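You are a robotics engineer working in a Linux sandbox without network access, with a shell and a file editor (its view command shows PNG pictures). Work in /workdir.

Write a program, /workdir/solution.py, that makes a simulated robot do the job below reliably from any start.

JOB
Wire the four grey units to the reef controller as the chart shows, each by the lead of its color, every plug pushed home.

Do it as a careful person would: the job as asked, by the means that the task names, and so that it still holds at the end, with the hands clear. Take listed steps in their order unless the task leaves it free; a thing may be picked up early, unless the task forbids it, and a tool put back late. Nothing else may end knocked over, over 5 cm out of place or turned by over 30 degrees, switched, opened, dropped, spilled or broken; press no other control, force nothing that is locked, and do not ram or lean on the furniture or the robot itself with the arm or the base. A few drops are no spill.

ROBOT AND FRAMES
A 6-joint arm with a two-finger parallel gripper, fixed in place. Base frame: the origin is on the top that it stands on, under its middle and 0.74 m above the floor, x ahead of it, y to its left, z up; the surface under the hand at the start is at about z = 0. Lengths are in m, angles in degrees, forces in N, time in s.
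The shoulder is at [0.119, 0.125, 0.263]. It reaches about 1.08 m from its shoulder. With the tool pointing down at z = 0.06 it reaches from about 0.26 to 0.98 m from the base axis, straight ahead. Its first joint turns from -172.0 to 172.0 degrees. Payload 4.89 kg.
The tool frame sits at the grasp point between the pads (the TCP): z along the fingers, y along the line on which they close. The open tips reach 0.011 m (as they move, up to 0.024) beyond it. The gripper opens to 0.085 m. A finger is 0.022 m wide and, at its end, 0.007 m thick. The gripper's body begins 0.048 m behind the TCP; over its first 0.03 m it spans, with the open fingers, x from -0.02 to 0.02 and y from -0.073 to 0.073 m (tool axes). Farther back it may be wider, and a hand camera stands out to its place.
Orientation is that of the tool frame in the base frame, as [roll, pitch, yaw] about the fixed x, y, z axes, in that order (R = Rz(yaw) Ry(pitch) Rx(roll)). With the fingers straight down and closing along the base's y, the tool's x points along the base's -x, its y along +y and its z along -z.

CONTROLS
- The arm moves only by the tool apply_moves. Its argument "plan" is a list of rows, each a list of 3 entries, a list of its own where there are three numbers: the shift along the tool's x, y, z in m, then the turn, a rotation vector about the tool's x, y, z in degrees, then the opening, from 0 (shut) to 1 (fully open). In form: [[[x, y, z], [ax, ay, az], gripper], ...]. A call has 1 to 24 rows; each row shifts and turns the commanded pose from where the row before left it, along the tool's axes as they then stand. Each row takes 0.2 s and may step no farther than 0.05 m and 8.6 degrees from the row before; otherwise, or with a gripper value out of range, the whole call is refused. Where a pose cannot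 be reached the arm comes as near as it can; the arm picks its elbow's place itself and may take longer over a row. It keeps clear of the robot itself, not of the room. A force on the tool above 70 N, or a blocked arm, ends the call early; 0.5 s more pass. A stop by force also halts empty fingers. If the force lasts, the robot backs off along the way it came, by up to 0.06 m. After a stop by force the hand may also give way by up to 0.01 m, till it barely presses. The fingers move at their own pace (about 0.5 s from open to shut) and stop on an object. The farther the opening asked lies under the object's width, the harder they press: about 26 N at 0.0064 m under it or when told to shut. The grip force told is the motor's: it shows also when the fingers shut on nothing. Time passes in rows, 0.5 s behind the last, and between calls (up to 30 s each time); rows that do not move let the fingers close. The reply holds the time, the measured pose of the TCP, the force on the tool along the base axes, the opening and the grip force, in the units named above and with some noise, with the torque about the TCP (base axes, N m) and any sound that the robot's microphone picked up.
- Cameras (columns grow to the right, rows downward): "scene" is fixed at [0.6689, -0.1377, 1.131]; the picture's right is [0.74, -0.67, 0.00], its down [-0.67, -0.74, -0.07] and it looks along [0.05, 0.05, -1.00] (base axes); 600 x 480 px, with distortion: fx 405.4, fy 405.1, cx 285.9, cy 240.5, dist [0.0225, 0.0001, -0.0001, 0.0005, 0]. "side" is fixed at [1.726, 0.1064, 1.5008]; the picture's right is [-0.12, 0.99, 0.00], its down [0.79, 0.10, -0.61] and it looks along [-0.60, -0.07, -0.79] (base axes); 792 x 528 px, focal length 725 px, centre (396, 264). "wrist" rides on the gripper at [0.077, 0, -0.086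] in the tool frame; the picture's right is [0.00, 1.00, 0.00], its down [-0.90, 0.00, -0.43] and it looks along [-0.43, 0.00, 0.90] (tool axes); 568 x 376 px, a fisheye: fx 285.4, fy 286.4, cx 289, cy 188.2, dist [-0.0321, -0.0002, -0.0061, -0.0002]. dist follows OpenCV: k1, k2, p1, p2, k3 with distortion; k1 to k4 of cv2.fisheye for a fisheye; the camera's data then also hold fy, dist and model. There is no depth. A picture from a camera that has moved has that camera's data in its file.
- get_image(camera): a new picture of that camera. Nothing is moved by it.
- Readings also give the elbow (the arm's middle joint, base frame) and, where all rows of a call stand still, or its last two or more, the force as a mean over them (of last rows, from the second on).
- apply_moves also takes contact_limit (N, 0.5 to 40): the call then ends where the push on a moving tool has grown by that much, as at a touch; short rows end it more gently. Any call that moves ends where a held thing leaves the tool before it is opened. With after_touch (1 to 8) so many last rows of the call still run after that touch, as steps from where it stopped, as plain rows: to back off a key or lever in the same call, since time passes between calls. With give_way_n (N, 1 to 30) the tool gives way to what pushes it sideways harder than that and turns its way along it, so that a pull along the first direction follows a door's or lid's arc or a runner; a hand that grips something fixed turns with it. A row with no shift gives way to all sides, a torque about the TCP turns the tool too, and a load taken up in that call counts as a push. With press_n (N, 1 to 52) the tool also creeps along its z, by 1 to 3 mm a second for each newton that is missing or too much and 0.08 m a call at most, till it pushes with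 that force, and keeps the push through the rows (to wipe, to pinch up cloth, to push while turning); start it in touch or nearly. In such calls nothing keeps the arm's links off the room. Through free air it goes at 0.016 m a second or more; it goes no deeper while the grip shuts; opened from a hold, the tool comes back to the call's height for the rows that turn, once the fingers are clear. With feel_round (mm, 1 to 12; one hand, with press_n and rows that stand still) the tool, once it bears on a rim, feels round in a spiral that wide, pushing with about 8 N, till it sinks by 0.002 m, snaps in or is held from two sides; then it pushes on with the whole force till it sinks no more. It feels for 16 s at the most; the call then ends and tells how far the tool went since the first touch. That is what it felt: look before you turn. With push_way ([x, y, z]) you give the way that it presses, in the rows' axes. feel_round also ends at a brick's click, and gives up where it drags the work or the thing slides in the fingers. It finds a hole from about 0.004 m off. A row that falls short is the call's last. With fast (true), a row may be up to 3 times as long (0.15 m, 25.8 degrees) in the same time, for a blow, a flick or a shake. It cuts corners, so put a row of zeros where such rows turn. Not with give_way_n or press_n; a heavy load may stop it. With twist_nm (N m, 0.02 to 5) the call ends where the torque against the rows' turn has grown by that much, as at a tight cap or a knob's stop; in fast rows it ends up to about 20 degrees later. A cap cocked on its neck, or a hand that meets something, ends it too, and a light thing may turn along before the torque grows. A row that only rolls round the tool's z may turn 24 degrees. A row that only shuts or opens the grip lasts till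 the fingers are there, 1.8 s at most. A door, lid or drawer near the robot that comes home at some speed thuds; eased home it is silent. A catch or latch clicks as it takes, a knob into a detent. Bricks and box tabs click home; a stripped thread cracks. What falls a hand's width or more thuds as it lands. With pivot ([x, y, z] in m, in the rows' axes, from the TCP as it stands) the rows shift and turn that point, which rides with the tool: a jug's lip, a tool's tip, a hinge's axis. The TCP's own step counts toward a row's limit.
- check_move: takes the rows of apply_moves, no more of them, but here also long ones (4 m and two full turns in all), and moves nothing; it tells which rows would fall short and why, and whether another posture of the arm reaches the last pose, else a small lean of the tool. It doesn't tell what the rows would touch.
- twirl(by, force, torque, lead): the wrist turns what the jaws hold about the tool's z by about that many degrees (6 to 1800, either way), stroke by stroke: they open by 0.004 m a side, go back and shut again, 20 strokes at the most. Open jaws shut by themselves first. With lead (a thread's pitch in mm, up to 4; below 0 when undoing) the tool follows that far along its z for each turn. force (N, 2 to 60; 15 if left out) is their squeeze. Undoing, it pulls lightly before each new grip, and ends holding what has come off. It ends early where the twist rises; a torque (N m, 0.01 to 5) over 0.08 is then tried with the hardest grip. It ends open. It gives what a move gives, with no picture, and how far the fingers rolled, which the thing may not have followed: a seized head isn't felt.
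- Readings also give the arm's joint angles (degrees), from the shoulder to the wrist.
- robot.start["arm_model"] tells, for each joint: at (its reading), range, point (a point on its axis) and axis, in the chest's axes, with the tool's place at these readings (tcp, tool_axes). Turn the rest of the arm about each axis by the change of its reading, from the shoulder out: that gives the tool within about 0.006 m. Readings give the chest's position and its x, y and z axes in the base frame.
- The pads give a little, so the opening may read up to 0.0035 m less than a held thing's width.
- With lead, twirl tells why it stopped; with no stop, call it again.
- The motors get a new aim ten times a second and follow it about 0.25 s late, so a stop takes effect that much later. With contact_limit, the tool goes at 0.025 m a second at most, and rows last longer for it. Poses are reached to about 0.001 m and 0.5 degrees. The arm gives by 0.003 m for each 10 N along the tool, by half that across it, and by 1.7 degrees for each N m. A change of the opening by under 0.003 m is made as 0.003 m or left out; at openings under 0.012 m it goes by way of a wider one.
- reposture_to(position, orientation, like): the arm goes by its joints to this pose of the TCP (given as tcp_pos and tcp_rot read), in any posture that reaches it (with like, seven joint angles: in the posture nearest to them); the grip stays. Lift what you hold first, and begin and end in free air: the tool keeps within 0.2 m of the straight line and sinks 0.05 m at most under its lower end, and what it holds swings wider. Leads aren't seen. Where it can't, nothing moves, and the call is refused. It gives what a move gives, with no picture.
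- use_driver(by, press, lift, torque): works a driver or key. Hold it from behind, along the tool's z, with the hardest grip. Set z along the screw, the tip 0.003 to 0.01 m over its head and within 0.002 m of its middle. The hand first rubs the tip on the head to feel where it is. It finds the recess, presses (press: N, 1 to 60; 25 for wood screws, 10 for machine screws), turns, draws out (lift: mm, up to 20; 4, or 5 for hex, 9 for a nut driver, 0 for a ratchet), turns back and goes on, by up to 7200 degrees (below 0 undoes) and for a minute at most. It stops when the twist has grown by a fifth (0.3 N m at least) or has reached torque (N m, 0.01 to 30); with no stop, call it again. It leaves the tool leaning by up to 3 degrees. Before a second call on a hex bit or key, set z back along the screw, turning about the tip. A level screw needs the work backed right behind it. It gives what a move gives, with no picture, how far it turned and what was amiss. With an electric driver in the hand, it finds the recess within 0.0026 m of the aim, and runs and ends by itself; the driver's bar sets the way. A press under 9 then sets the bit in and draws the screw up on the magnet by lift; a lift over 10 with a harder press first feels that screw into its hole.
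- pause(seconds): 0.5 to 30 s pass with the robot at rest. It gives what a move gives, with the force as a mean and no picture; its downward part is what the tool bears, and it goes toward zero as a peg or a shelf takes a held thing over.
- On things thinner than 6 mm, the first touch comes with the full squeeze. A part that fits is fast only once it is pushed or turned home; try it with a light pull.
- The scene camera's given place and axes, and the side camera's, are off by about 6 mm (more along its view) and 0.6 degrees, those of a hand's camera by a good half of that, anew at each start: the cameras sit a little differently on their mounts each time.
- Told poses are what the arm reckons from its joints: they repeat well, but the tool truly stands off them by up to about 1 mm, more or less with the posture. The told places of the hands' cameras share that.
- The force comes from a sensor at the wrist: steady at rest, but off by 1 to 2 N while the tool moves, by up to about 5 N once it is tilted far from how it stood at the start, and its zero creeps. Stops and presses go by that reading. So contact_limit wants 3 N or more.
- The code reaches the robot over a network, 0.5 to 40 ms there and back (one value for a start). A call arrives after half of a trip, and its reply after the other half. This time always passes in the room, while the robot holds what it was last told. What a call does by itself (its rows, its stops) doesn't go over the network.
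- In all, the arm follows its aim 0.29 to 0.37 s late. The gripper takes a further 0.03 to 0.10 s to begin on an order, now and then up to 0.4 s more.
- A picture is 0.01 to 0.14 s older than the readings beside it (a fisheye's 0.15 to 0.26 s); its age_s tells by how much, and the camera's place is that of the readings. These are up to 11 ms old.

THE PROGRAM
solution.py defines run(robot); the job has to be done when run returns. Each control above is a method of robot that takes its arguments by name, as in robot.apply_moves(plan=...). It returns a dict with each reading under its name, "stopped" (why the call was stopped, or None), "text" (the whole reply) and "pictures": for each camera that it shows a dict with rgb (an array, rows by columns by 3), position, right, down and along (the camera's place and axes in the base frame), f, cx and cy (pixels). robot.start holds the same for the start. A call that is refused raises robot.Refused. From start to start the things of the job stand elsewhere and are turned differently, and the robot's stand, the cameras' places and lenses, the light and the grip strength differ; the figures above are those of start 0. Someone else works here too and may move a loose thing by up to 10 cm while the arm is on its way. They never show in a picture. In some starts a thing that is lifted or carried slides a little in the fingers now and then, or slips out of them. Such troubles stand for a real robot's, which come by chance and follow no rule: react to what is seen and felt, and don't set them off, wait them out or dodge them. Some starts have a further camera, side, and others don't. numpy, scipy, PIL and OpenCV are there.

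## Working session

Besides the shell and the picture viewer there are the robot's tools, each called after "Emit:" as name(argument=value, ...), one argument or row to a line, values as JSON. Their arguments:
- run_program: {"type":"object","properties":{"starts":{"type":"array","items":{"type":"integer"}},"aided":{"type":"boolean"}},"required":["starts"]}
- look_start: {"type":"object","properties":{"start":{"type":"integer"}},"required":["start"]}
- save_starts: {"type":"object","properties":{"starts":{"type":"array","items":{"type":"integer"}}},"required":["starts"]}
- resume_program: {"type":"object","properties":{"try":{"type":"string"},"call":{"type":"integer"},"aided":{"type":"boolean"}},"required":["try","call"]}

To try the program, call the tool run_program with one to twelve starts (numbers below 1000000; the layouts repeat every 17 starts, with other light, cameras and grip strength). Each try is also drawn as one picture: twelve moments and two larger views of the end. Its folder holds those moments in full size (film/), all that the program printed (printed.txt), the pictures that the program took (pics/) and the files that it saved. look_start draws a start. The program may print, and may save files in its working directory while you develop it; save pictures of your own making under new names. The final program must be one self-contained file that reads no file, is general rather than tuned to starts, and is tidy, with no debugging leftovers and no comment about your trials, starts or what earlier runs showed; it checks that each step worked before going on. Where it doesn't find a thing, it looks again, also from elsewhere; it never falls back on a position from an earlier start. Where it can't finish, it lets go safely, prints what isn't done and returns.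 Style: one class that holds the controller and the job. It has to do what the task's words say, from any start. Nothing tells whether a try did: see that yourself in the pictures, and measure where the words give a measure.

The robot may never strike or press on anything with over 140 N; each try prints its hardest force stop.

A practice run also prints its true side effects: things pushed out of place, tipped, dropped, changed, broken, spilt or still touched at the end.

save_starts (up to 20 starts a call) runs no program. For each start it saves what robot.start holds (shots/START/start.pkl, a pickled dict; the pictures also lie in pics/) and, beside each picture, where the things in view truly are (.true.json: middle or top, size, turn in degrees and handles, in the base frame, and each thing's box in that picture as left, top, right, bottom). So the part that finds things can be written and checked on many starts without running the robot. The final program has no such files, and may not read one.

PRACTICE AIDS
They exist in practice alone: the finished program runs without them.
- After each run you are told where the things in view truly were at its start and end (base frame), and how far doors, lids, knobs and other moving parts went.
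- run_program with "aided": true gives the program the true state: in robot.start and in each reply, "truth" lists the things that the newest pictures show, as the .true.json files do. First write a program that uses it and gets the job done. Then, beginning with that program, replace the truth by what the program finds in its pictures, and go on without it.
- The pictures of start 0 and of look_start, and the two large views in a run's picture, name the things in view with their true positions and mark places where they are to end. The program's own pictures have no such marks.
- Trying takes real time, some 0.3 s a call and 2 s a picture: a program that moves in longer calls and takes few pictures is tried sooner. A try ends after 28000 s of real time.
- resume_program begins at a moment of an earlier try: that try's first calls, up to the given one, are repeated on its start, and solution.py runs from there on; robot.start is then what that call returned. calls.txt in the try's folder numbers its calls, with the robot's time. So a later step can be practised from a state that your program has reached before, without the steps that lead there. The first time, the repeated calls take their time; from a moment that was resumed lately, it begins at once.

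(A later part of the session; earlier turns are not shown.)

```bash
cd /workdir && sed -n 1,420p solution.py
```

```text
"""Wires the four grey units to the reef controller as the chart shows.

A place is (x, y, yaw) on the table. The frames of the row of housings and of
the chart have x to the right as seen from their front, y inward and z up.
A pose of the hand is (x, y, z, heading, pitch, roll): the heading is that of
the tool's x (the camera's side, where a held plug's pin points), and pitch and
roll lean the fingers away from straight down. Metres and degrees throughout.
"""
from contextlib import suppress
from functools import cache
from itertools import permutations, product
from types import SimpleNamespace

import cv2
import numpy as np
from scipy import ndimage
from scipy.optimize import least_squares
from scipy.spatial.transform import Rotation

UP = np.array([0.0, 0.0, 1.0])
FLIP = np.diag([1.0, -1.0, -1.0])
FULL_OPENING = 0.085
PLUG_OPENING = 0.023
TIP = 0.0242                              # the fingertips beyond the TCP, round a plug
HOVER = 0.07                              # from the last look to the grip
ARM_STIFFNESS = 3300.0                    # N/m, across the fingers
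FINGER = 0.011                            # half the width of a finger
HAND = np.array([[0.08, 0, -0.098, 0.028], [-0.045, 0, -0.1, 0.03]]   # balls in the tool frame
                + [[0, side * y, z, radius] for side in (-1, 1) for y, z, radius in
                   ((0.011, 0.014, 0.01), (0.02, -0.008, 0.012),
                    (0.034, -0.029, 0.017), (0.043, -0.06, 0.021))])
STAND = [(np.array(centre), np.eye(3), np.array(half)) for centre, half in   # the robot's plate and foot
         (([0, -0.055, 0.05], [0.155, 0.175, 0.055]), ([0.06, 0, 0.17], [0.087, 0.087, 0.18]))]
POLE, POLE_RADIUS = np.array([-0.075, -0.165]), 0.04

SOCKETS = np.array([[x, 0.0, 0.042] for x in
                    (-0.218, -0.138, -0.063, -0.021, 0.021, 0.063, 0.138, 0.218)])
UNITS, PORTS = (0, 1, 6, 7), (2, 3, 4, 5)
RING_RADIUS = 0.008

BODY = np.array([0.0145, 0.0065, 0.0065]) # half sizes of a plug's body
CORD = 0.0033                             # its thickness
CARRY_HEIGHT = 0.55                       # a hanging lead clears the housings
HOPELESS = 20.0                           # the trouble of a plug that can't be gripped
PIN = {"red": 0.014, "blue": 0.014, "green": 0.0095, "yellow": 0.0095}
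TINTS = {"red": (1, 18, 0.6), "blue": (223, 14, 0.64),     # hue, its spread, saturation
         "green": (136, 25, 0.5), "yellow": (50, 11, 0.72)}
TABLE = np.array([[-0.64, -0.23], [0.64, 0.52]])           # corners, in the row's frame
SEARCH_SPOTS = [(0.37, 0.08), (-0.37, 0.08), (-0.18, -0.1), (0.18, -0.1), (0.15, 0.13), (-0.15, 0.13),
                (-0.33, 0.3), (-0.52, 0.05), (0.52, 0.05), (0.33, 0.3)]

CHART_LEAN = 30.0
CHART_FOOT = np.array([0.21, 0.0965])     # half sizes
CHART_HEIGHT = 0.30                       # along the board
# Where a socket's label is printed on its housing, and where and how large on the chart.
NAME_FIELD = SimpleNamespace(label_x=(-0.029, 0.029), label_z=(0.0525, 0.0675),
                             across=(-0.192, -0.064), scale=1.65, ink=-1)
PORT_FIELD = SimpleNamespace(label_x=(-0.01, 0.01), label_z=(0.0505, 0.0745),
                             across=(0.163, 0.191), scale=0.75, ink=1)


# ---------------------------------------------------------------- geometry

def turn(yaw):
    return Rotation.from_euler("z", yaw, degrees=True).as_matrix()


def wrap(angle):
    return (angle + 180.0) % 360.0 - 180.0


def norm(vectors):
    return np.linalg.norm(vectors, axis=-1)


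def grid(*axes):
    """Every combination of the given values, one to a row."""
    return np.stack(np.meshgrid(*axes, indexing="ij"), -1).reshape(-1, len(axes)).astype(float)


def to_base(place, points):
    return np.asarray(points, float) @ turn(place[2]).T + [place[0], place[1], 0.0]


def to_local(place, points):
    return (np.asarray(points, float) - [place[0], place[1], 0.0]) @ turn(place[2])


def axes_of(poses):
    """The tool's axes, as columns, of one pose or many."""
    angles = np.asarray(poses, float)[..., [3, 5, 4]] * [1, 1, -1]
    return Rotation.from_euler("ZXY", angles, degrees=True).as_matrix() @ FLIP


def pose_of(reply):
    """The measured pose of the hand."""
    axes = Rotation.from_euler("xyz", reply["tcp_rot"], degrees=True).as_matrix()
    heading, roll, dip = Rotation.from_matrix(axes @ FLIP).as_euler("ZXY", degrees=True)
    return np.r_[reply["tcp_pos"], heading, -dip, roll]


def shifted(pose, offset):
    return np.r_[pose[:3] + offset, pose[3:]]


def box(place, centre, half, lean=0.0):
    tilt = Rotation.from_euler("x", -lean, degrees=True).as_matrix()
    return to_base(place, centre), turn(place[2]) @ tilt, np.array(half, float)


def gap_to(balls, boxes):
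    """The least distance of each set of balls (x, y, z, radius) from the boxes."""
    gap = np.full(balls.shape[:-2], 1.0)
    for centre, axes, half in boxes:
        beyond = np.abs((balls[..., :3] - centre) @ axes) - half
        distance = norm(np.maximum(beyond, 0)) + np.minimum(beyond.max(-1), 0)
        gap = np.minimum(gap, (distance - balls[..., 3]).min(-1))
    return gap


def ray_range(origin, rays, boxes, grow=0.0):
    """How far each ray goes before it meets a box; infinite if it meets none."""
    reach = np.full(rays.shape[:-1], np.inf)
    for centre, axes, half in boxes:
        start, way = (origin - centre) @ axes, rays @ axes + 1e-12
        first, second = (-half - grow - start) / way, (half + grow - start) / way
        enter, leave = np.minimum(first, second).max(-1), np.maximum(first, second).min(-1)
        reach = np.where((enter < leave) & (enter > 0), np.minimum(reach, enter), reach)
    return reach


def on_board(across, height):
    """Points of the chart's printed face, in the chart's frame."""
    lean = np.radians(CHART_LEAN)
    return np.stack(np.broadcast_arrays(across, height * np.sin(lean) - CHART_FOOT[1],
                                        height * np.cos(lean) + 0.003), -1)


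def row_boxes(place):
    return [box(place, [0, 0.036, 0.038], [0.252, 0.034, 0.038]),
            box(place, [0, 0.046, 0.041], [0.091, 0.044, 0.041])]


def chart_boxes(place):
    return [box(place, on_board(0.0, CHART_HEIGHT / 2), [0.21, 0.003, 0.153], CHART_LEAN),
            box(place, [0, 0.035, 0.04], [0.14, 0.06, 0.04]),
            box(place, [0, 0.025, 0.12], [0.14, 0.035, 0.04])]


# ----------------------------------------------------------------- cameras

def make_view(picture, mount=(0.0,) * 6):
    """A picture with its camera; mount corrects the told place and axes."""
    left, _, right = np.linalg.svd(np.array([picture[k] for k in ("right", "down", "along")]).T)
    told = left @ right
    return SimpleNamespace(
        rgb=np.ascontiguousarray(picture["rgb"]),
        origin=np.array(picture["position"], float) + told @ mount[:3],
        axes=told @ Rotation.from_rotvec(mount[3:]).as_matrix(),
        focal=np.array([picture["f"], picture.get("fy", picture["f"])]),
        centre=np.array([picture["cx"], picture["cy"]]),
        dist=np.array(picture.get("dist", np.zeros(5)), float),
        fisheye=picture.get("model") == "fisheye")


def fisheye_stretch(view, angle):
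    return np.polyval(np.r_[view.dist[3::-1], 1.0], angle ** 2)


def project(view, points):
    seen = (np.asarray(points, float) - view.origin) @ view.axes
    radius = norm(seen[..., :2]) + 1e-12
    angle = np.minimum(np.arctan2(radius, seen[..., 2]), 1.4)
    if view.fisheye:
        spread = angle * fisheye_stretch(view, angle)
    else:
        spread = np.tan(angle)
        spread = spread * np.polyval([view.dist[1], view.dist[0], 1.0], np.minimum(spread, 1.5) ** 2)
    return seen[..., :2] * (spread / radius)[..., None] * view.focal + view.centre


def rays_of(view, pixels):
    """Unit rays through pixels of the hand's fisheye camera."""
    flat = (np.asarray(pixels, float) - view.centre) / view.focal
    angle = spread = norm(flat) + 1e-12
    for _ in range(8):
        angle = np.minimum(spread / fisheye_stretch(view, angle), 1.4)
    return np.concatenate([flat * (np.sin(angle) / spread)[..., None],
                           np.cos(angle)[..., None]], -1) @ view.axes.T


def in_picture(view, pixels, border=0):
    size = np.array(view.rgb.shape[1::-1])
    inside = ((pixels >= border) & (pixels <= size - 1 - border)).all(-1)
    if view.fisheye:
        inside &= norm(pixels - view.centre) < size[0] / 2 - border
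    return inside


def shades_at(view, points, blur=0.0):
    """Brightness at a 2-D array of points; colours count as dark."""
    shade = view.rgb.min(2).astype(np.float32)
    if blur:
        shade = cv2.GaussianBlur(shade, (0, 0), blur)
    pixels = project(view, points).astype(np.float32)
    values = cv2.remap(shade, pixels[..., 0], pixels[..., 1], cv2.INTER_LINEAR)
    return np.where(in_picture(view, pixels), values, np.median(shade))


def standardised(values):
    values = values - values.mean(-1, keepdims=True)
    return values / (norm(values)[..., None] + 1e-6)


# ------------------------------------------- the housings and the chart

def row_pattern(step):
    """Points on the tops of the housings and on the table round them, with their shades."""
    x, y = grid(np.arange(-0.25, 0.251, step), np.arange(0.006, 0.09, step)).T

    def patch(left, right, near, far):
        return (x > left) & (x < right) & (y > near) & (y < far)

    shade = np.full(x.shape, 0.15)
    shade[patch(-0.076, 0.076, 0.012, 0.024)] = 0.45
    shade[patch(-0.078, 0.0115, 0.034, 0.077)] = 0.65
    for middle in SOCKETS[UNITS, 0]:
        shade[patch(middle - 0.034, middle + 0.034, 0, 0.07)] = 0.42
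        shade[patch(middle - 0.028, middle + 0.028, 0.01, 0.024)] = 0.6
        shade[np.hypot(x - middle + 0.02, y - 0.049) < 0.009] = 0.2
    controller = np.abs(x) < 0.091
    on_top = controller | (y < 0.07)
    table = grid(np.arange(-0.25, 0.251, step * 1.5), [-0.05, 0.14], [0.0])
    points = np.c_[x, y, np.where(controller, 0.082, 0.076)][on_top]
    return np.vstack([points, table]), np.r_[shade[on_top], np.full(len(table), 0.7)]


def chart_lines():
    """Heights along the board of the chart's four lines, from the top."""
    return 0.218 - 0.0585 * np.arange(4)


def chart_pattern(step):
    """Points on the chart, with their shades: dark port boxes and coloured bars."""
    across, height = grid(np.arange(-0.2, 0.205, step), np.arange(0.01, 0.255, step / 1.5)).T
    shade = np.full(across.shape, 0.7)
    for line in chart_lines():
        shade[(np.abs(across + 0.128) < 0.04) & (np.abs(height - line) < 0.009)] = 0.45
        shade[(np.abs(across - 0.015) < 0.085) & (np.abs(height - line + 0.006) < 0.005)] = 0.2
        shade[(np.abs(across - 0.146) < 0.047) & (np.abs(height - line) < 0.0225)] = 0.15
    return on_board(across, height), shade


def search_pattern(views, pattern, low, high, yaws):
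    """The places between two corners where a pattern matches the views, best first."""
    points, shades = pattern
    cell, rim = 0.01, 32
    xs, ys = (np.arange(a - rim * cell, b + rim * cell, cell) for a, b in zip(low, high))
    wide, deep = len(xs) - 2 * rim, len(ys) - 2 * rim
    weights = standardised(shades).astype(np.float32)
    total = np.zeros((len(yaws), wide, deep))
    for view in views:
        layers = {}
        for z in np.unique(points[:, 2]):
            plane = grid(xs, ys, [z]).reshape(len(xs), len(ys), 3)
            layers[z] = np.sqrt(shades_at(view, plane, 1.3)).astype(np.float32)
        for index, yaw in enumerate(yaws):
            cells = np.round(points @ turn(yaw).T / cell).astype(int) + rim
            match, mean, power = np.zeros((3, wide, deep), np.float32)
            for (i, j, _), z, weight in zip(cells, points[:, 2], weights):
                part = layers[z][i:i + wide, j:j + deep]
                match += weight * part
                mean += part
                power += part * part
            match /= np.sqrt(np.maximum(power - mean ** 2 / len(points), 0) + 0.2 * len(points))
            total[index] += np.maximum(ndimage.maximum_filter(match, 2), 0) ** 3
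    places = []
    for _ in range(6):
        index, i, j = np.unravel_index(total.argmax(), total.shape)
        places.append(np.array([xs[i + rim], ys[j + rim], yaws[index]]))
        total[np.abs(wrap(yaws - yaws[index])) < 15, max(i - 3, 0):i + 4, max(j - 3, 0):j + 4] = -1
    return places


def refine_pattern(view, pattern, place):
    """The best place near the given one, and its correlation with the view."""
    points, shades = pattern
    steps = grid(*[(0, -1, 1)] * 3)
    for size in (0.008, 0.008, 0.004, 0.004, 0.002, 0.002, 0.001):
        places = place + steps * [size, size, size * 250]
        seen = shades_at(view, np.array([to_base(p, points) for p in places]), 0.6 + size * 150)
        scores = standardised(np.sqrt(seen)) @ standardised(shades)
        place = places[scores.argmax()]
    return scores.max(), place


def best_place(views, pattern, places):
    """The best correlation and the mean place, over the views, of the likeliest of the places."""
    fits = np.array([[np.r_[refine_pattern(view, pattern, place)] for view in views] for place in places])
    fit = fits[(np.maximum(fits[..., 0], 0) ** 3).sum(1).argmax()]
    trust = np.maximum(fit[:, 0], 0.01) ** 12 * [10 if view.fisheye else 1 for view in views]
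    return fit[:, 0].max(), np.average(fit[:, 1:], 0, trust)


def find_ring(view, row, socket, reach):
    """The pixel of the socket's ring if it shows within reach of its place, else None."""
    cell = 0.00025
    half = int(1.35 * RING_RADIUS / cell)
    offsets = np.arange(-half - int(reach / cell), half + int(reach / cell) + 1) * cell
    face = grid(offsets, [0.0], offsets).reshape(len(offsets), -1, 3)
    inner = slice(len(offsets) // 2 - half, len(offsets) // 2 + half + 1)
    radius = norm(face[inner, inner])
    ring = cv2.GaussianBlur(((radius < RING_RADIUS) & (radius > 0.003)).astype(np.float32), (0, 0), 3)
    seen = shades_at(view, to_base(row, face + socket)).astype(np.float32)
    match = cv2.matchTemplate(seen, ring, cv2.TM_CCOEFF_NORMED)
    i, j = np.unravel_index(match.argmax(), match.shape)
    pixel = project(view, to_base(row, socket + face[i + half, j + half]))
    return pixel if match[i, j] > 0.8 and in_picture(view, pixel, 15) else None


def fit_rings(pictures, row):
    """The camera's mount and the row's place that fit the sockets' rings, and each ring's misfit."""
    guess = np.r_[np.zeros(6), row]
    for reach in (0.014, 0.004):
        seen = [(picture, socket, find_ring(make_view(picture, guess[:6]), guess[6:], socket, reach))
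                for picture, socket in product(pictures, SOCKETS)]
        seen = [sighting for sighting in seen if sighting[2] is not None]

        def misfit(values):
            errors = [project(make_view(picture, values[:6]), to_base(values[6:], socket)) - pixel
                      for picture, socket, pixel in seen]
            return np.r_[values[:3] / 0.012, values[3:6] / 0.025, np.ravel(errors)]

        guess = least_squares(misfit, guess, x_scale=[1] * 8 + [200], loss="soft_l1", f_scale=0.5).x
    return guess[:6], guess[6:], norm(misfit(guess)[6:].reshape(-1, 2))


def likeness(label, patch):
    """How well a label matches some part of a patch, at any likely size."""
    best = -1.0
    for scale, shape in product(np.arange(0.7, 1.3, 0.04), (0.8, 0.9, 1.0, 1.12)):
        sized = cv2.resize(label, None, fx=scale * shape, fy=scale)
        if all(np.less_equal(sized.shape, patch.shape)):
            best = max(best, cv2.matchTemplate(patch, sized, cv2.TM_CCOEFF_NORMED).max())
    return best


def print_at(view, points, count):
    """The fine detail of the brightness on a patch of points, in so many columns."""
    shades = shades_at(view, points.reshape(count, -1, 3)).astype(np.float32)
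    return cv2.GaussianBlur(shades, (0, 0), 1.0) - cv2.GaussianBlur(shades, (0, 0), 6.0)


def match_labels(chart_view, chart, row_views, row):
    """How well the name and the port on each line of the chart match the label of each socket."""
    scores = np.zeros((len(chart_lines()), len(SOCKETS)))
    for index, socket in enumerate(SOCKETS):
        field = NAME_FIELD if index in UNITS else PORT_FIELD
        xs, zs = np.arange(*field.label_x, 0.0005), np.arange(*field.label_z, 0.0005)
        label = to_base(row, grid(socket[0] + xs, [0.0005], zs))
        labels = [print_at(view, label, len(xs)) for view in row_views
                  if in_picture(view, project(view, label)).all()]
        across, heights = (np.arange(*span, 0.0005 * field.scale) for span in (field.across, (-0.023, 0.023)))
        for number, height in enumerate(chart_lines()):
            points = to_base(chart, on_board(*grid(across, height + heights).T))
            patch = field.ink * print_at(chart_view, points, len(across))
            scores[number, index] = max((likeness(seen, patch) for seen in labels), default=0.0)
    return scores


# ----------------------------------------------------------------- the arm

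def measure_arm(start):
    """The lengths of the arm, and the place and axes of its camera in the tool frame."""
    model, camera = start["arm_model"], make_view(start["pictures"]["wrist"])
    points, axes = np.array(model["point"]), np.array(model["axis"])
    flat = points - np.outer(points @ axes[1], axes[1])
    tool = axes_of(pose_of(start))
    return SimpleNamespace(
        origin=points[0] + start["chest position"],
        upper=norm(flat[3] - flat[1]), fore=norm(flat[4] - flat[3]),
        offset=(points[5] - points[0]) @ axes[1], link=(points[5] - points[6]) @ axes[5],
        hand=(model["tcp"] - points[5]) @ axes[6], roll_limit=model["range"][6][1] - 3,
        eye=(camera.origin - start["tcp_pos"]) @ tool, eye_axes=tool.T @ camera.axes)


def posture(arm, poses):
    """For each pose: the degrees left to the nearest limit, the first joint, and balls round the links."""
    poses = np.atleast_2d(poses)
    tcp, axes = poses[:, :3], axes_of(poses)
    fingers = axes[:, :, 2]
    wrist = tcp - arm.hand * fingers
    out = wrist - arm.origin
    radius = np.maximum(norm(out[:, :2]), arm.offset)
    swing = np.arctan2(out[:, 1], out[:, 0]) - np.arcsin(arm.offset / radius)
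    ahead = np.c_[np.cos(swing), np.sin(swing), 0 * swing]
    left = np.cross(UP, ahead)
    link = np.cross(fingers, left)
    link /= norm(link)[:, None]
    knuckle = wrist - arm.link * link
    far, high = ((knuckle - arm.origin) * ahead).sum(1), knuckle[:, 2] - arm.origin[2]
    fold = (far ** 2 + high ** 2 - arm.upper ** 2 - arm.fore ** 2) / (2 * arm.upper * arm.fore)
    bend = np.arccos(np.clip(fold, -1, 1))
    lean = np.arctan2(far, high) - np.arctan2(arm.fore * np.sin(bend), arm.upper + arm.fore * fold)
    elbow = arm.origin + arm.upper * (np.sin(lean)[:, None] * ahead + np.cos(lean)[:, None] * UP)
    roll = np.degrees(np.arccos(np.clip(-(link * axes[:, :, 0]).sum(1), -1, 1)))
    spare = np.min([300 * (radius - arm.offset - 0.03), 74 - np.abs(np.degrees(bend) - 88),
                    arm.roll_limit - roll, 130 * (0.9 - np.abs((fingers * left).sum(1)))], 0)

    def rod(first, second, thickness, count):
        centres = np.linspace(first, second, count, axis=1)
        return np.dstack([centres, np.full(centres.shape[:2], thickness)])

    rim = [arm.origin + 0.18 * left + 0.04 * (np.cos(a) * ahead + np.sin(a) * UP)
           for a in np.arange(8) * np.pi / 4]
    inner = np.hstack([rod(arm.origin + 0.05 * left, arm.origin + 0.145 * left, 0.061, 3),
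                       rod(arm.origin + 0.138 * left, elbow + 0.138 * left, 0.055, 12)]
                      + [rod(rim[k], rim[k + 4], 0.024, 2) for k in range(4)])
    outer = np.hstack([rod(elbow + 0.03 * left, elbow + 0.15 * left, 0.064, 4),
                       rod(elbow + 0.007 * left, knuckle - 0.127 * left, 0.043, 13),
```

Emit:
run_program(
  starts=[601851,903722,774271,708550,48357,665084,443066,506392,730249,824940,687513,725956],
)

```text
start 601851: the program ran to its end; ended at 617 s after 343 calls; force stops 0; side effects: none; picture: runs/039_start601851/film.png
truly, at the start (base frame, m): red control lead middle [0.419, -0.316, 0.003]; red plug middle [0.283, -0.267, 0.007], turned 41.0 degrees; red plug middle [0.388, -0.174, 0.007], turned 41.0 degrees; blue control lead middle [0.875, 0.282, 0.003]; blue plug middle [0.783, 0.347, 0.007], turned 41.0 degrees; blue plug middle [0.823, 0.383, 0.007], turned 41.0 degrees; green control lead middle [0.348, -0.186, 0.003]; green plug middle [0.28, -0.098, 0.007], turned 24.0 degrees; green plug middle [0.33, -0.076, 0.007], turned 24.0 degrees; yellow control lead middle [0.984, 0.238, 0.003]; yellow plug middle [0.842, 0.247, 0.007], turned 57.0 degrees; yellow plug middle [0.918, 0.365, 0.007], turned 57.0 degrees; wiring chart middle [0.407, 0.236, 0.133], turned 38.0 degrees
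truly, at the end (base frame, m): red control lead middle [0.648, -0.177, 0.022]; red plug middle [0.637, -0.016, 0.042], turned 45.0 degrees; red plug middle [0.499, -0.156, 0.042], turned -135.0 degrees; blue control lead middle [0.693, -0.096, 0.019]; blue plug middle [0.555, -0.099, 0.042], turned 45.0 degrees; blue plug middle [0.697, 0.042, 0.042], turned 45.0 degrees; green control lead middle [0.746, -0.036, 0.027]; green plug middle [0.751, 0.095, 0.042], turned 86.0 degrees; green plug middle [0.609, -0.048, 0.042], turned 46.0 degrees; yellow control lead middle [0.815, -0.008, 0.016]; yellow plug middle [0.669, 0.011, 0.041], turned 45.0 degrees; yellow plug middle [0.808, 0.151, 0.042], turned 45.0 degrees

start 903722: the program ran to its end; ended at 626 s after 343 calls; force stops 0; side effects: none; picture: runs/039_start903722/film.png
truly, at the start (base frame, m): red control lead middle [0.29, -0.246, 0.005]; red plug middle [0.185, -0.134, 0.007], turned 8.0 degrees; red plug middle [0.324, -0.115, 0.007], turned 8.0 degrees; blue control lead middle [0.802, 0.252, 0.003]; blue plug middle [0.702, 0.306, 0.007], turned 48.0 degrees; blue plug middle [0.738, 0.346, 0.007], turned 48.0 degrees; green control lead middle [0.3, -0.278, 0.003]; green plug middle [0.202, -0.227, 0.007], turned 48.0 degrees; green plug middle [0.238, -0.186, 0.007], turned 48.0 degrees; yellow control lead middle [0.839, 0.208, 0.003]; yellow plug middle [0.699, 0.237, 0.007], turned 49.0 degrees; yellow plug middle [0.791, 0.343, 0.007], turned 49.0 degrees; wiring chart middle [0.39, 0.209, 0.133], turned 28.0 degrees
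truly, at the end (base frame, m): red control lead middle [0.594, -0.23, 0.018]; red plug middle [0.428, -0.227, 0.042], turned 45.0 degrees; red plug middle [0.567, -0.088, 0.042], turned 45.0 degrees; blue control lead middle [0.623, -0.167, 0.021]; blue plug middle [0.484, -0.17, 0.042], turned 45.0 degrees; blue plug middle [0.626, -0.028, 0.042], turned 45.0 degrees; green control lead middle [0.676, -0.114, 0.023]; green plug middle [0.539, -0.118, 0.042], turned 46.0 degrees; green plug middle [0.681, 0.024, 0.042], turned 45.0 degrees; yellow control lead middle [0.748, -0.076, 0.016]; yellow plug middle [0.599, -0.06, 0.042], turned 45.0 degrees; yellow plug middle [0.737, 0.08, 0.042], turned 45.0 degrees; wiring chart middle [0.391, 0.22, 0.133], turned 29.0 degrees

start 774271: the program ran to its end; ended at 525 s after 307 calls; force stops 0; side effects: none; picture: runs/039_start774271/film.png
truly, at the start (base frame, m): red control lead middle [0.922, -0.164, 0.003]; red plug middle [0.84, -0.283, 0.007], turned 116.0 degrees; red plug middle [0.778, -0.158, 0.007], turned 116.0 degrees; blue control lead middle [0.315, 0.346, 0.003]; blue plug middle [0.254, 0.251, 0.007], turned 134.0 degrees; blue plug middle [0.217, 0.29, 0.007], turned 134.0 degrees; green control lead middle [0.837, -0.242, 0.003]; green plug middle [0.752, -0.315, 0.007], turned 114.0 degrees; green plug middle [0.73, -0.266, 0.007], turned 114.0 degrees; yellow control lead middle [0.342, 0.326, 0.003]; yellow plug middle [0.26, 0.205, 0.007], turned 114.0 degrees; yellow plug middle [0.205, 0.333, 0.007], turned 113.0 degrees
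truly, at the end (base frame, m): red control lead middle [0.732, 0.091, 0.017]; red plug middle [0.722, -0.067, 0.042], turned 135.0 degrees; red plug middle [0.582, 0.072, 0.042], turned 135.0 degrees; blue control lead middle [0.663, 0.128, 0.02]; blue plug middle [0.665, -0.011, 0.042], turned 135.0 degrees; blue plug middle [0.524, 0.132, 0.042], turned 134.0 degrees; green control lead middle [0.608, 0.183, 0.022]; green plug middle [0.614, 0.044, 0.041], turned 135.0 degrees; green plug middle [0.471, 0.186, 0.041], turned 135.0 degrees; yellow control lead middle [0.565, 0.259, 0.017]; yellow plug middle [0.554, 0.103, 0.042], turned 135.0 degrees; yellow plug middle [0.415, 0.243, 0.042], turned 135.0 degrees

start 708550: the program ran to its end; ended at 507 s after 301 calls; force stops 0; side effects: none; picture: runs/039_start708550/film.png
truly, at the start (base frame, m): red control lead middle [0.539, -0.769, 0.003]; red plug middle [0.414, -0.842, 0.007], turned 91.0 degrees; red plug middle [0.41, -0.703, 0.007], turned 91.0 degrees; blue control lead middle [0.449, 0.009, 0.003]; blue plug middle [0.336, 0.02, 0.007], turned 71.0 degrees; blue plug middle [0.354, 0.071, 0.007], turned 71.0 degrees; green control lead middle [0.313, -0.712, 0.003]; green plug middle [0.206, -0.684, 0.007], turned 61.0 degrees; green plug middle [0.232, -0.636, 0.007], turned 61.0 degrees; yellow control lead middle [0.572, 0.021, 0.003]; yellow plug middle [0.443, -0.041, 0.007], turned 87.0 degrees; yellow plug middle [0.452, 0.098, 0.007], turned 87.0 degrees
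truly, at the end (base frame, m): red control lead middle [0.582, -0.452, 0.017]; red plug middle [0.462, -0.558, 0.042], turned 90.0 degrees; red plug middle [0.463, -0.361, 0.042], turned 90.0 degrees; blue control lead middle [0.558, -0.377, 0.02]; blue plug middle [0.462, -0.478, 0.042], turned 90.0 degrees; blue plug middle [0.462, -0.277, 0.042], turned 90.0 degrees; green control lead middle [0.56, -0.302, 0.029]; green plug middle [0.466, -0.403, 0.042], turned 91.0 degrees; green plug middle [0.465, -0.202, 0.043], turned 90.0 degrees; yellow control lead middle [0.583, -0.21, 0.021]; yellow plug middle [0.465, -0.122, 0.042], turned -90.0 degrees; yellow plug middle [0.466, -0.319, 0.042], turned 90.0 degrees; wiring chart middle [0.179, -0.375, 0.133], turned 97.0 degrees

start 48357: the program ran to its end; ended at 547 s after 308 calls; force stops 0; side effects: none; picture: runs/039_start48357/film.png
truly, at the start (base frame, m): red control lead middle [0.42, -0.34, 0.003]; red plug middle [0.276, -0.322, 0.007], turned 54.0 degrees; red plug middle [0.358, -0.209, 0.007], turned 54.0 degrees; blue control lead middle [0.845, 0.262, 0.003]; blue plug middle [0.752, 0.327, 0.007], turned 43.0 degrees; blue plug middle [0.794, 0.362, 0.007], turned 44.0 degrees; green control lead middle [0.288, -0.293, 0.003]; green plug middle [0.198, -0.22, 0.007], turned 16.0 degrees; green plug middle [0.25, -0.205, 0.007], turned 16.0 degrees; yellow control lead middle [0.877, 0.208, 0.003]; yellow plug middle [0.742, 0.274, 0.007], turned 32.0 degrees; yellow plug middle [0.869, 0.344, 0.007], turned 41.0 degrees
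truly, at the end (base frame, m): red control lead middle [0.613, -0.213, 0.024]; red plug middle [0.603, -0.053, 0.042], turned 45.0 degrees; red plug middle [0.463, -0.192, 0.042], turned -135.0 degrees; blue control lead middle [0.657, -0.133, 0.021]; blue plug middle [0.52, -0.135, 0.042], turned 45.0 degrees; blue plug middle [0.661, 0.007, 0.042], turned 45.0 degrees; green control lead middle [0.704, -0.073, 0.031]; green plug middle [0.716, 0.058, 0.042], turned -58.0 degrees; green plug middle [0.574, -0.083, 0.041], turned 46.0 degrees; yellow control lead middle [0.782, -0.041, 0.016]; yellow plug middle [0.633, -0.024, 0.042], turned 45.0 degrees; yellow plug middle [0.772, 0.115, 0.042], turned 45.0 degrees

start 665084: the program ran to its end; ended at 526 s after 301 calls; force stops 0; side effects: none; picture: runs/039_start665084/film.png
truly, at the start (base frame, m): red control lead middle [0.459, -0.744, 0.004]; red plug middle [0.321, -0.788, 0.007], turned 79.0 degrees; red plug middle [0.349, -0.65, 0.007], turned 77.0 degrees; blue control lead middle [0.497, -0.001, 0.004]; blue plug middle [0.387, 0.025, 0.007], turned 62.0 degrees; blue plug middle [0.412, 0.074, 0.007], turned 63.0 degrees; green control lead middle [0.392, -0.69, 0.003]; green plug middle [0.293, -0.74, 0.007], turned 103.0 degrees; green plug middle [0.281, -0.687, 0.007], turned 103.0 degrees; yellow control lead middle [0.429, 0.027, 0.003]; yellow plug middle [0.294, -0.02, 0.007], turned 80.0 degrees; yellow plug middle [0.318, 0.118, 0.007], turned 80.0 degrees; wiring chart middle [0.163, -0.441, 0.133], turned 94.0 degrees
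truly, at the end (base frame, m): red control lead middle [0.582, -0.454, 0.017]; red plug middle [0.462, -0.558, 0.042], turned 90.0 degrees; red plug middle [0.463, -0.361, 0.042], turned 90.0 degrees; blue control lead middle [0.558, -0.378, 0.02]; blue plug middle [0.462, -0.478, 0.042], turned 90.0 degrees; blue plug middle [0.462, -0.277, 0.042], turned 90.0 degrees; green control lead middle [0.559, -0.302, 0.023]; green plug middle [0.464, -0.403, 0.042], turned 90.0 degrees; green plug middle [0.465, -0.202, 0.042], turned 90.0 degrees; yellow control lead middle [0.582, -0.221, 0.019]; yellow plug middle [0.465, -0.122, 0.042], turned -90.0 degrees; yellow plug middle [0.465, -0.319, 0.041], turned -90.0 degrees

start 443066: the program ran to its end; ended at 600 s after 342 calls; force stops 0; side effects: none; picture: runs/039_start443066/film.png
truly, at the start (base frame, m): red control lead middle [0.385, -0.149, 0.052]; red plug middle [0.269, -0.197, 0.007], turned 75.0 degrees; red plug middle [0.306, -0.062, 0.007], turned 75.0 degrees; blue control lead middle [0.93, 0.195, 0.003]; blue plug middle [0.817, 0.196, 0.007], turned 76.0 degrees; blue plug middle [0.83, 0.248, 0.007], turned 75.0 degrees; green control lead middle [0.346, -0.376, 0.003]; green plug middle [0.268, -0.298, 0.007], turned 31.0 degrees; green plug middle [0.314, -0.27, 0.007], turned 31.0 degrees; yellow control lead middle [0.852, 0.205, 0.004]; yellow plug middle [0.711, 0.231, 0.007], turned 50.0 degrees; yellow plug middle [0.801, 0.338, 0.007], turned 50.0 degrees; wiring chart middle [0.419, 0.22, 0.133], turned 49.0 degrees
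truly, at the end (base frame, m): red control lead middle [0.576, -0.245, 0.024]; red plug middle [0.567, -0.087, 0.042], turned 45.0 degrees; red plug middle [0.428, -0.227, 0.042], turned -135.0 degrees; blue control lead middle [0.623, -0.167, 0.021]; blue plug middle [0.484, -0.17, 0.042], turned 45.0 degrees; blue plug middle [0.626, -0.028, 0.042], turned 45.0 degrees; green control lead middle [0.676, -0.114, 0.022]; green plug middle [0.538, -0.118, 0.042], turned 46.0 degrees; green plug middle [0.681, 0.023, 0.041], turned 45.0 degrees; yellow control lead middle [0.748, -0.075, 0.016]; yellow plug middle [0.599, -0.06, 0.042], turned 45.0 degrees; yellow plug middle [0.737, 0.08, 0.042], turned 45.0 degrees

start 506392: the program ran to its end; ended at 613 s after 340 calls; force stops 0; side effects: none; picture: runs/039_start506392/film.png
truly, at the start (base frame, m): red control lead middle [0.28, -0.245, 0.003]; red plug middle [0.181, -0.139, 0.007], turned 15.0 degrees; red plug middle [0.316, -0.104, 0.007], turned 12.0 degrees; blue control lead middle [0.771, 0.223, 0.003]; blue plug middle [0.7, 0.311, 0.007], turned 25.0 degrees; blue plug middle [0.748, 0.334, 0.007], turned 25.0 degrees; green control lead middle [0.349, -0.292, 0.004]; green plug middle [0.261, -0.226, 0.007], turned 38.0 degrees; green plug middle [0.301, -0.192, 0.007], turned 38.0 degrees; yellow control lead middle [0.806, 0.137, 0.003]; yellow plug middle [0.665, 0.207, 0.007], turned 21.0 degrees; yellow plug middle [0.796, 0.257, 0.007], turned 21.0 degrees; wiring chart middle [0.372, 0.206, 0.133], turned 48.0 degrees
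truly, at the end (base frame, m): red control lead middle [0.584, -0.239, 0.017]; red plug middle [0.427, -0.227, 0.042], turned 45.0 degrees; red plug middle [0.566, -0.087, 0.042], turned 45.0 degrees; blue control lead middle [0.623, -0.167, 0.02]; blue plug middle [0.484, -0.17, 0.042], turned 45.0 degrees; blue plug middle [0.626, -0.028, 0.042], turned 45.0 degrees; green control lead middle [0.675, -0.114, 0.024]; green plug middle [0.681, 0.023, 0.042], turned -135.0 degrees; green plug middle [0.539, -0.118, 0.042], turned -134.0 degrees; yellow control lead middle [0.765, -0.051, 0.017]; yellow plug middle [0.599, -0.06, 0.042], turned 45.0 degrees; yellow plug middle [0.738, 0.08, 0.042], turned 45.0 degrees

start 730249: the program ran to its end; ended at 612 s after 334 calls; force stops 0; side effects: none; picture: runs/039_start730249/film.png
truly, at the start (base frame, m): red control lead middle [0.287, -0.303, 0.003]; red plug middle [0.145, -0.273, 0.007], turned 49.0 degrees; red plug middle [0.236, -0.167, 0.007], turned 49.0 degrees; blue control lead middle [0.782, 0.17, 0.005]; blue plug middle [0.741, 0.275, 0.007], turned 9.0 degrees; blue plug middle [0.791, 0.282, 0.007], turned 10.0 degrees; green control lead middle [0.309, -0.107, 0.003]; green plug middle [0.2, -0.102, 0.007], turned 73.0 degrees; green plug middle [0.215, -0.051, 0.007], turned 73.0 degrees; yellow control lead middle [0.831, 0.239, 0.002]; yellow plug middle [0.688, 0.244, 0.007], turned 57.0 degrees; yellow plug middle [0.762, 0.364, 0.007], turned 58.0 degrees; wiring chart middle [0.345, 0.229, 0.133], turned 56.0 degrees
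truly, at the end (base frame, m): red control lead middle [0.574, -0.249, 0.02]; red plug middle [0.568, -0.088, 0.042], turned 45.0 degrees; red plug middle [0.427, -0.227, 0.042], turned -135.0 degrees; blue control lead middle [0.623, -0.167, 0.02]; blue plug middle [0.485, -0.17, 0.042], turned 45.0 degrees; blue plug middle [0.626, -0.028, 0.042], turned 45.0 degrees; green control lead middle [0.677, -0.115, 0.023]; green plug middle [0.539, -0.119, 0.042], turned 45.0 degrees; green plug middle [0.68, 0.024, 0.042], turned 45.0 degrees; yellow control lead middle [0.748, -0.076, 0.017]; yellow plug middle [0.598, -0.059, 0.041], turned 45.0 degrees; yellow plug middle [0.737, 0.08, 0.042], turned 45.0 degrees

start 824940: the program ran to its end; ended at 528 s after 307 calls; force stops 0; side effects: none; picture: runs/039_start824940/film.png
truly, at the start (base frame, m): red control lead middle [0.402, -0.287, 0.003]; red plug middle [0.269, -0.229, 0.007], turned 38.0 degrees; red plug middle [0.38, -0.144, 0.007], turned 38.0 degrees; blue control lead middle [0.864, 0.408, 0.005]; blue plug middle [0.76, 0.403, 0.007], turned 75.0 degrees; blue plug middle [0.751, 0.432, 0.007], turned 89.0 degrees; green control lead middle [0.256, -0.142, 0.003]; green plug middle [0.177, -0.064, 0.007], turned 31.0 degrees; green plug middle [0.223, -0.036, 0.007], turned 31.0 degrees; yellow control lead middle [0.798, 0.382, 0.003]; yellow plug middle [0.667, 0.441, 0.007], turned 35.0 degrees; yellow plug middle [0.781, 0.523, 0.007], turned 40.0 degrees
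truly, at the end (base frame, m): red control lead middle [0.585, -0.099, 0.018]; red plug middle [0.428, -0.086, 0.042], turned 45.0 degrees; red plug middle [0.567, 0.054, 0.042], turned 45.0 degrees; blue control lead middle [0.622, -0.025, 0.019]; blue plug middle [0.484, -0.029, 0.042], turned 45.0 degrees; blue plug middle [0.626, 0.114, 0.042], turned 45.0 degrees; green control lead middle [0.675, 0.034, 0.026]; green plug middle [0.681, 0.165, 0.041], turned -44.0 degrees; green plug middle [0.539, 0.023, 0.041], turned 46.0 degrees; yellow control lead middle [0.747, 0.065, 0.016]; yellow plug middle [0.598, 0.082, 0.041], turned 45.0 degrees; yellow plug middle [0.737, 0.222, 0.042], turned 45.0 degrees

start 687513: the program ran to its end; ended at 611 s after 346 calls; force stops 0; side effects: none; picture: runs/039_start687513/film.png
truly, at the start (base frame, m): red control lead middle [0.389, -0.393, 0.003]; red plug middle [0.25, -0.35, 0.007], turned 45.0 degrees; red plug middle [0.352, -0.253, 0.007], turned 44.0 degrees; blue control lead middle [0.755, 0.323, 0.003]; blue plug middle [0.648, 0.359, 0.007], turned 58.0 degrees; blue plug middle [0.677, 0.405, 0.007], turned 58.0 degrees; green control lead middle [0.259, -0.368, 0.003]; green plug middle [0.22, -0.265, 0.007], turned 7.0 degrees; green plug middle [0.273, -0.258, 0.007], turned 7.0 degrees; yellow control lead middle [0.89, 0.148, 0.003]; yellow plug middle [0.753, 0.189, 0.007], turned 44.0 degrees; yellow plug middle [0.854, 0.286, 0.007], turned 44.0 degrees; wiring chart middle [0.368, 0.138, 0.133], turned 55.0 degrees
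truly, at the end (base frame, m): red control lead middle [0.575, -0.248, 0.021]; red plug middle [0.566, -0.087, 0.042], turned 45.0 degrees; red plug middle [0.427, -0.226, 0.042], turned -135.0 degrees; blue control lead middle [0.623, -0.167, 0.02]; blue plug middle [0.484, -0.17, 0.042], turned 45.0 degrees; blue plug middle [0.627, -0.029, 0.042], turned 45.0 degrees; green control lead middle [0.677, -0.115, 0.029]; green plug middle [0.538, -0.118, 0.042], turned 45.0 degrees; green plug middle [0.681, 0.023, 0.043], turned 45.0 degrees; yellow control lead middle [0.756, -0.069, 0.02]; yellow plug middle [0.738, 0.08, 0.042], turned -135.0 degrees; yellow plug middle [0.599, -0.06, 0.042], turned 45.0 degrees

start 725956: the program ran to its end; ended at 608 s after 342 calls; force stops 0; side effects: none; picture: runs/039_start725956/film.png
truly, at the start (base frame, m): red control lead middle [0.423, -0.249, 0.003]; red plug middle [0.278, -0.254, 0.007], turned 63.0 degrees; red plug middle [0.342, -0.129, 0.007], turned 63.0 degrees; blue control lead middle [0.836, 0.348, 0.003]; blue plug middle [0.722, 0.347, 0.007], turned 77.0 degrees; blue plug middle [0.735, 0.4, 0.007], turned 77.0 degrees; green control lead middle [0.316, -0.116, 0.003]; green plug middle [0.268, -0.066, 0.007], turned 75.0 degrees; green plug middle [0.282, -0.014, 0.007], turned 75.0 degrees; yellow control lead middle [0.93, 0.269, 0.003]; yellow plug middle [0.789, 0.29, 0.007], turned 52.0 degrees; yellow plug middle [0.875, 0.401, 0.007], turned 52.0 degrees; wiring chart middle [0.375, 0.256, 0.133], turned 40.0 degrees
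truly, at the end (base frame, m): red control lead middle [0.655, -0.169, 0.017]; red plug middle [0.498, -0.156, 0.042], turned 45.0 degrees; red plug middle [0.637, -0.016, 0.042], turned 45.0 degrees; blue control lead middle [0.692, -0.097, 0.019]; blue plug middle [0.555, -0.099, 0.042], turned 45.0 degrees; blue plug middle [0.697, 0.043, 0.042], turned 44.0 degrees; green control lead middle [0.732, -0.049, 0.025]; green plug middle [0.61, -0.048, 0.041], turned 46.0 degrees; green plug middle [0.751, 0.095, 0.042], turned 45.0 degrees; yellow control lead middle [0.817, -0.006, 0.016]; yellow plug middle [0.669, 0.012, 0.042], turned 45.0 degrees; yellow plug middle [0.808, 0.151, 0.042], turned 45.0 degrees
```

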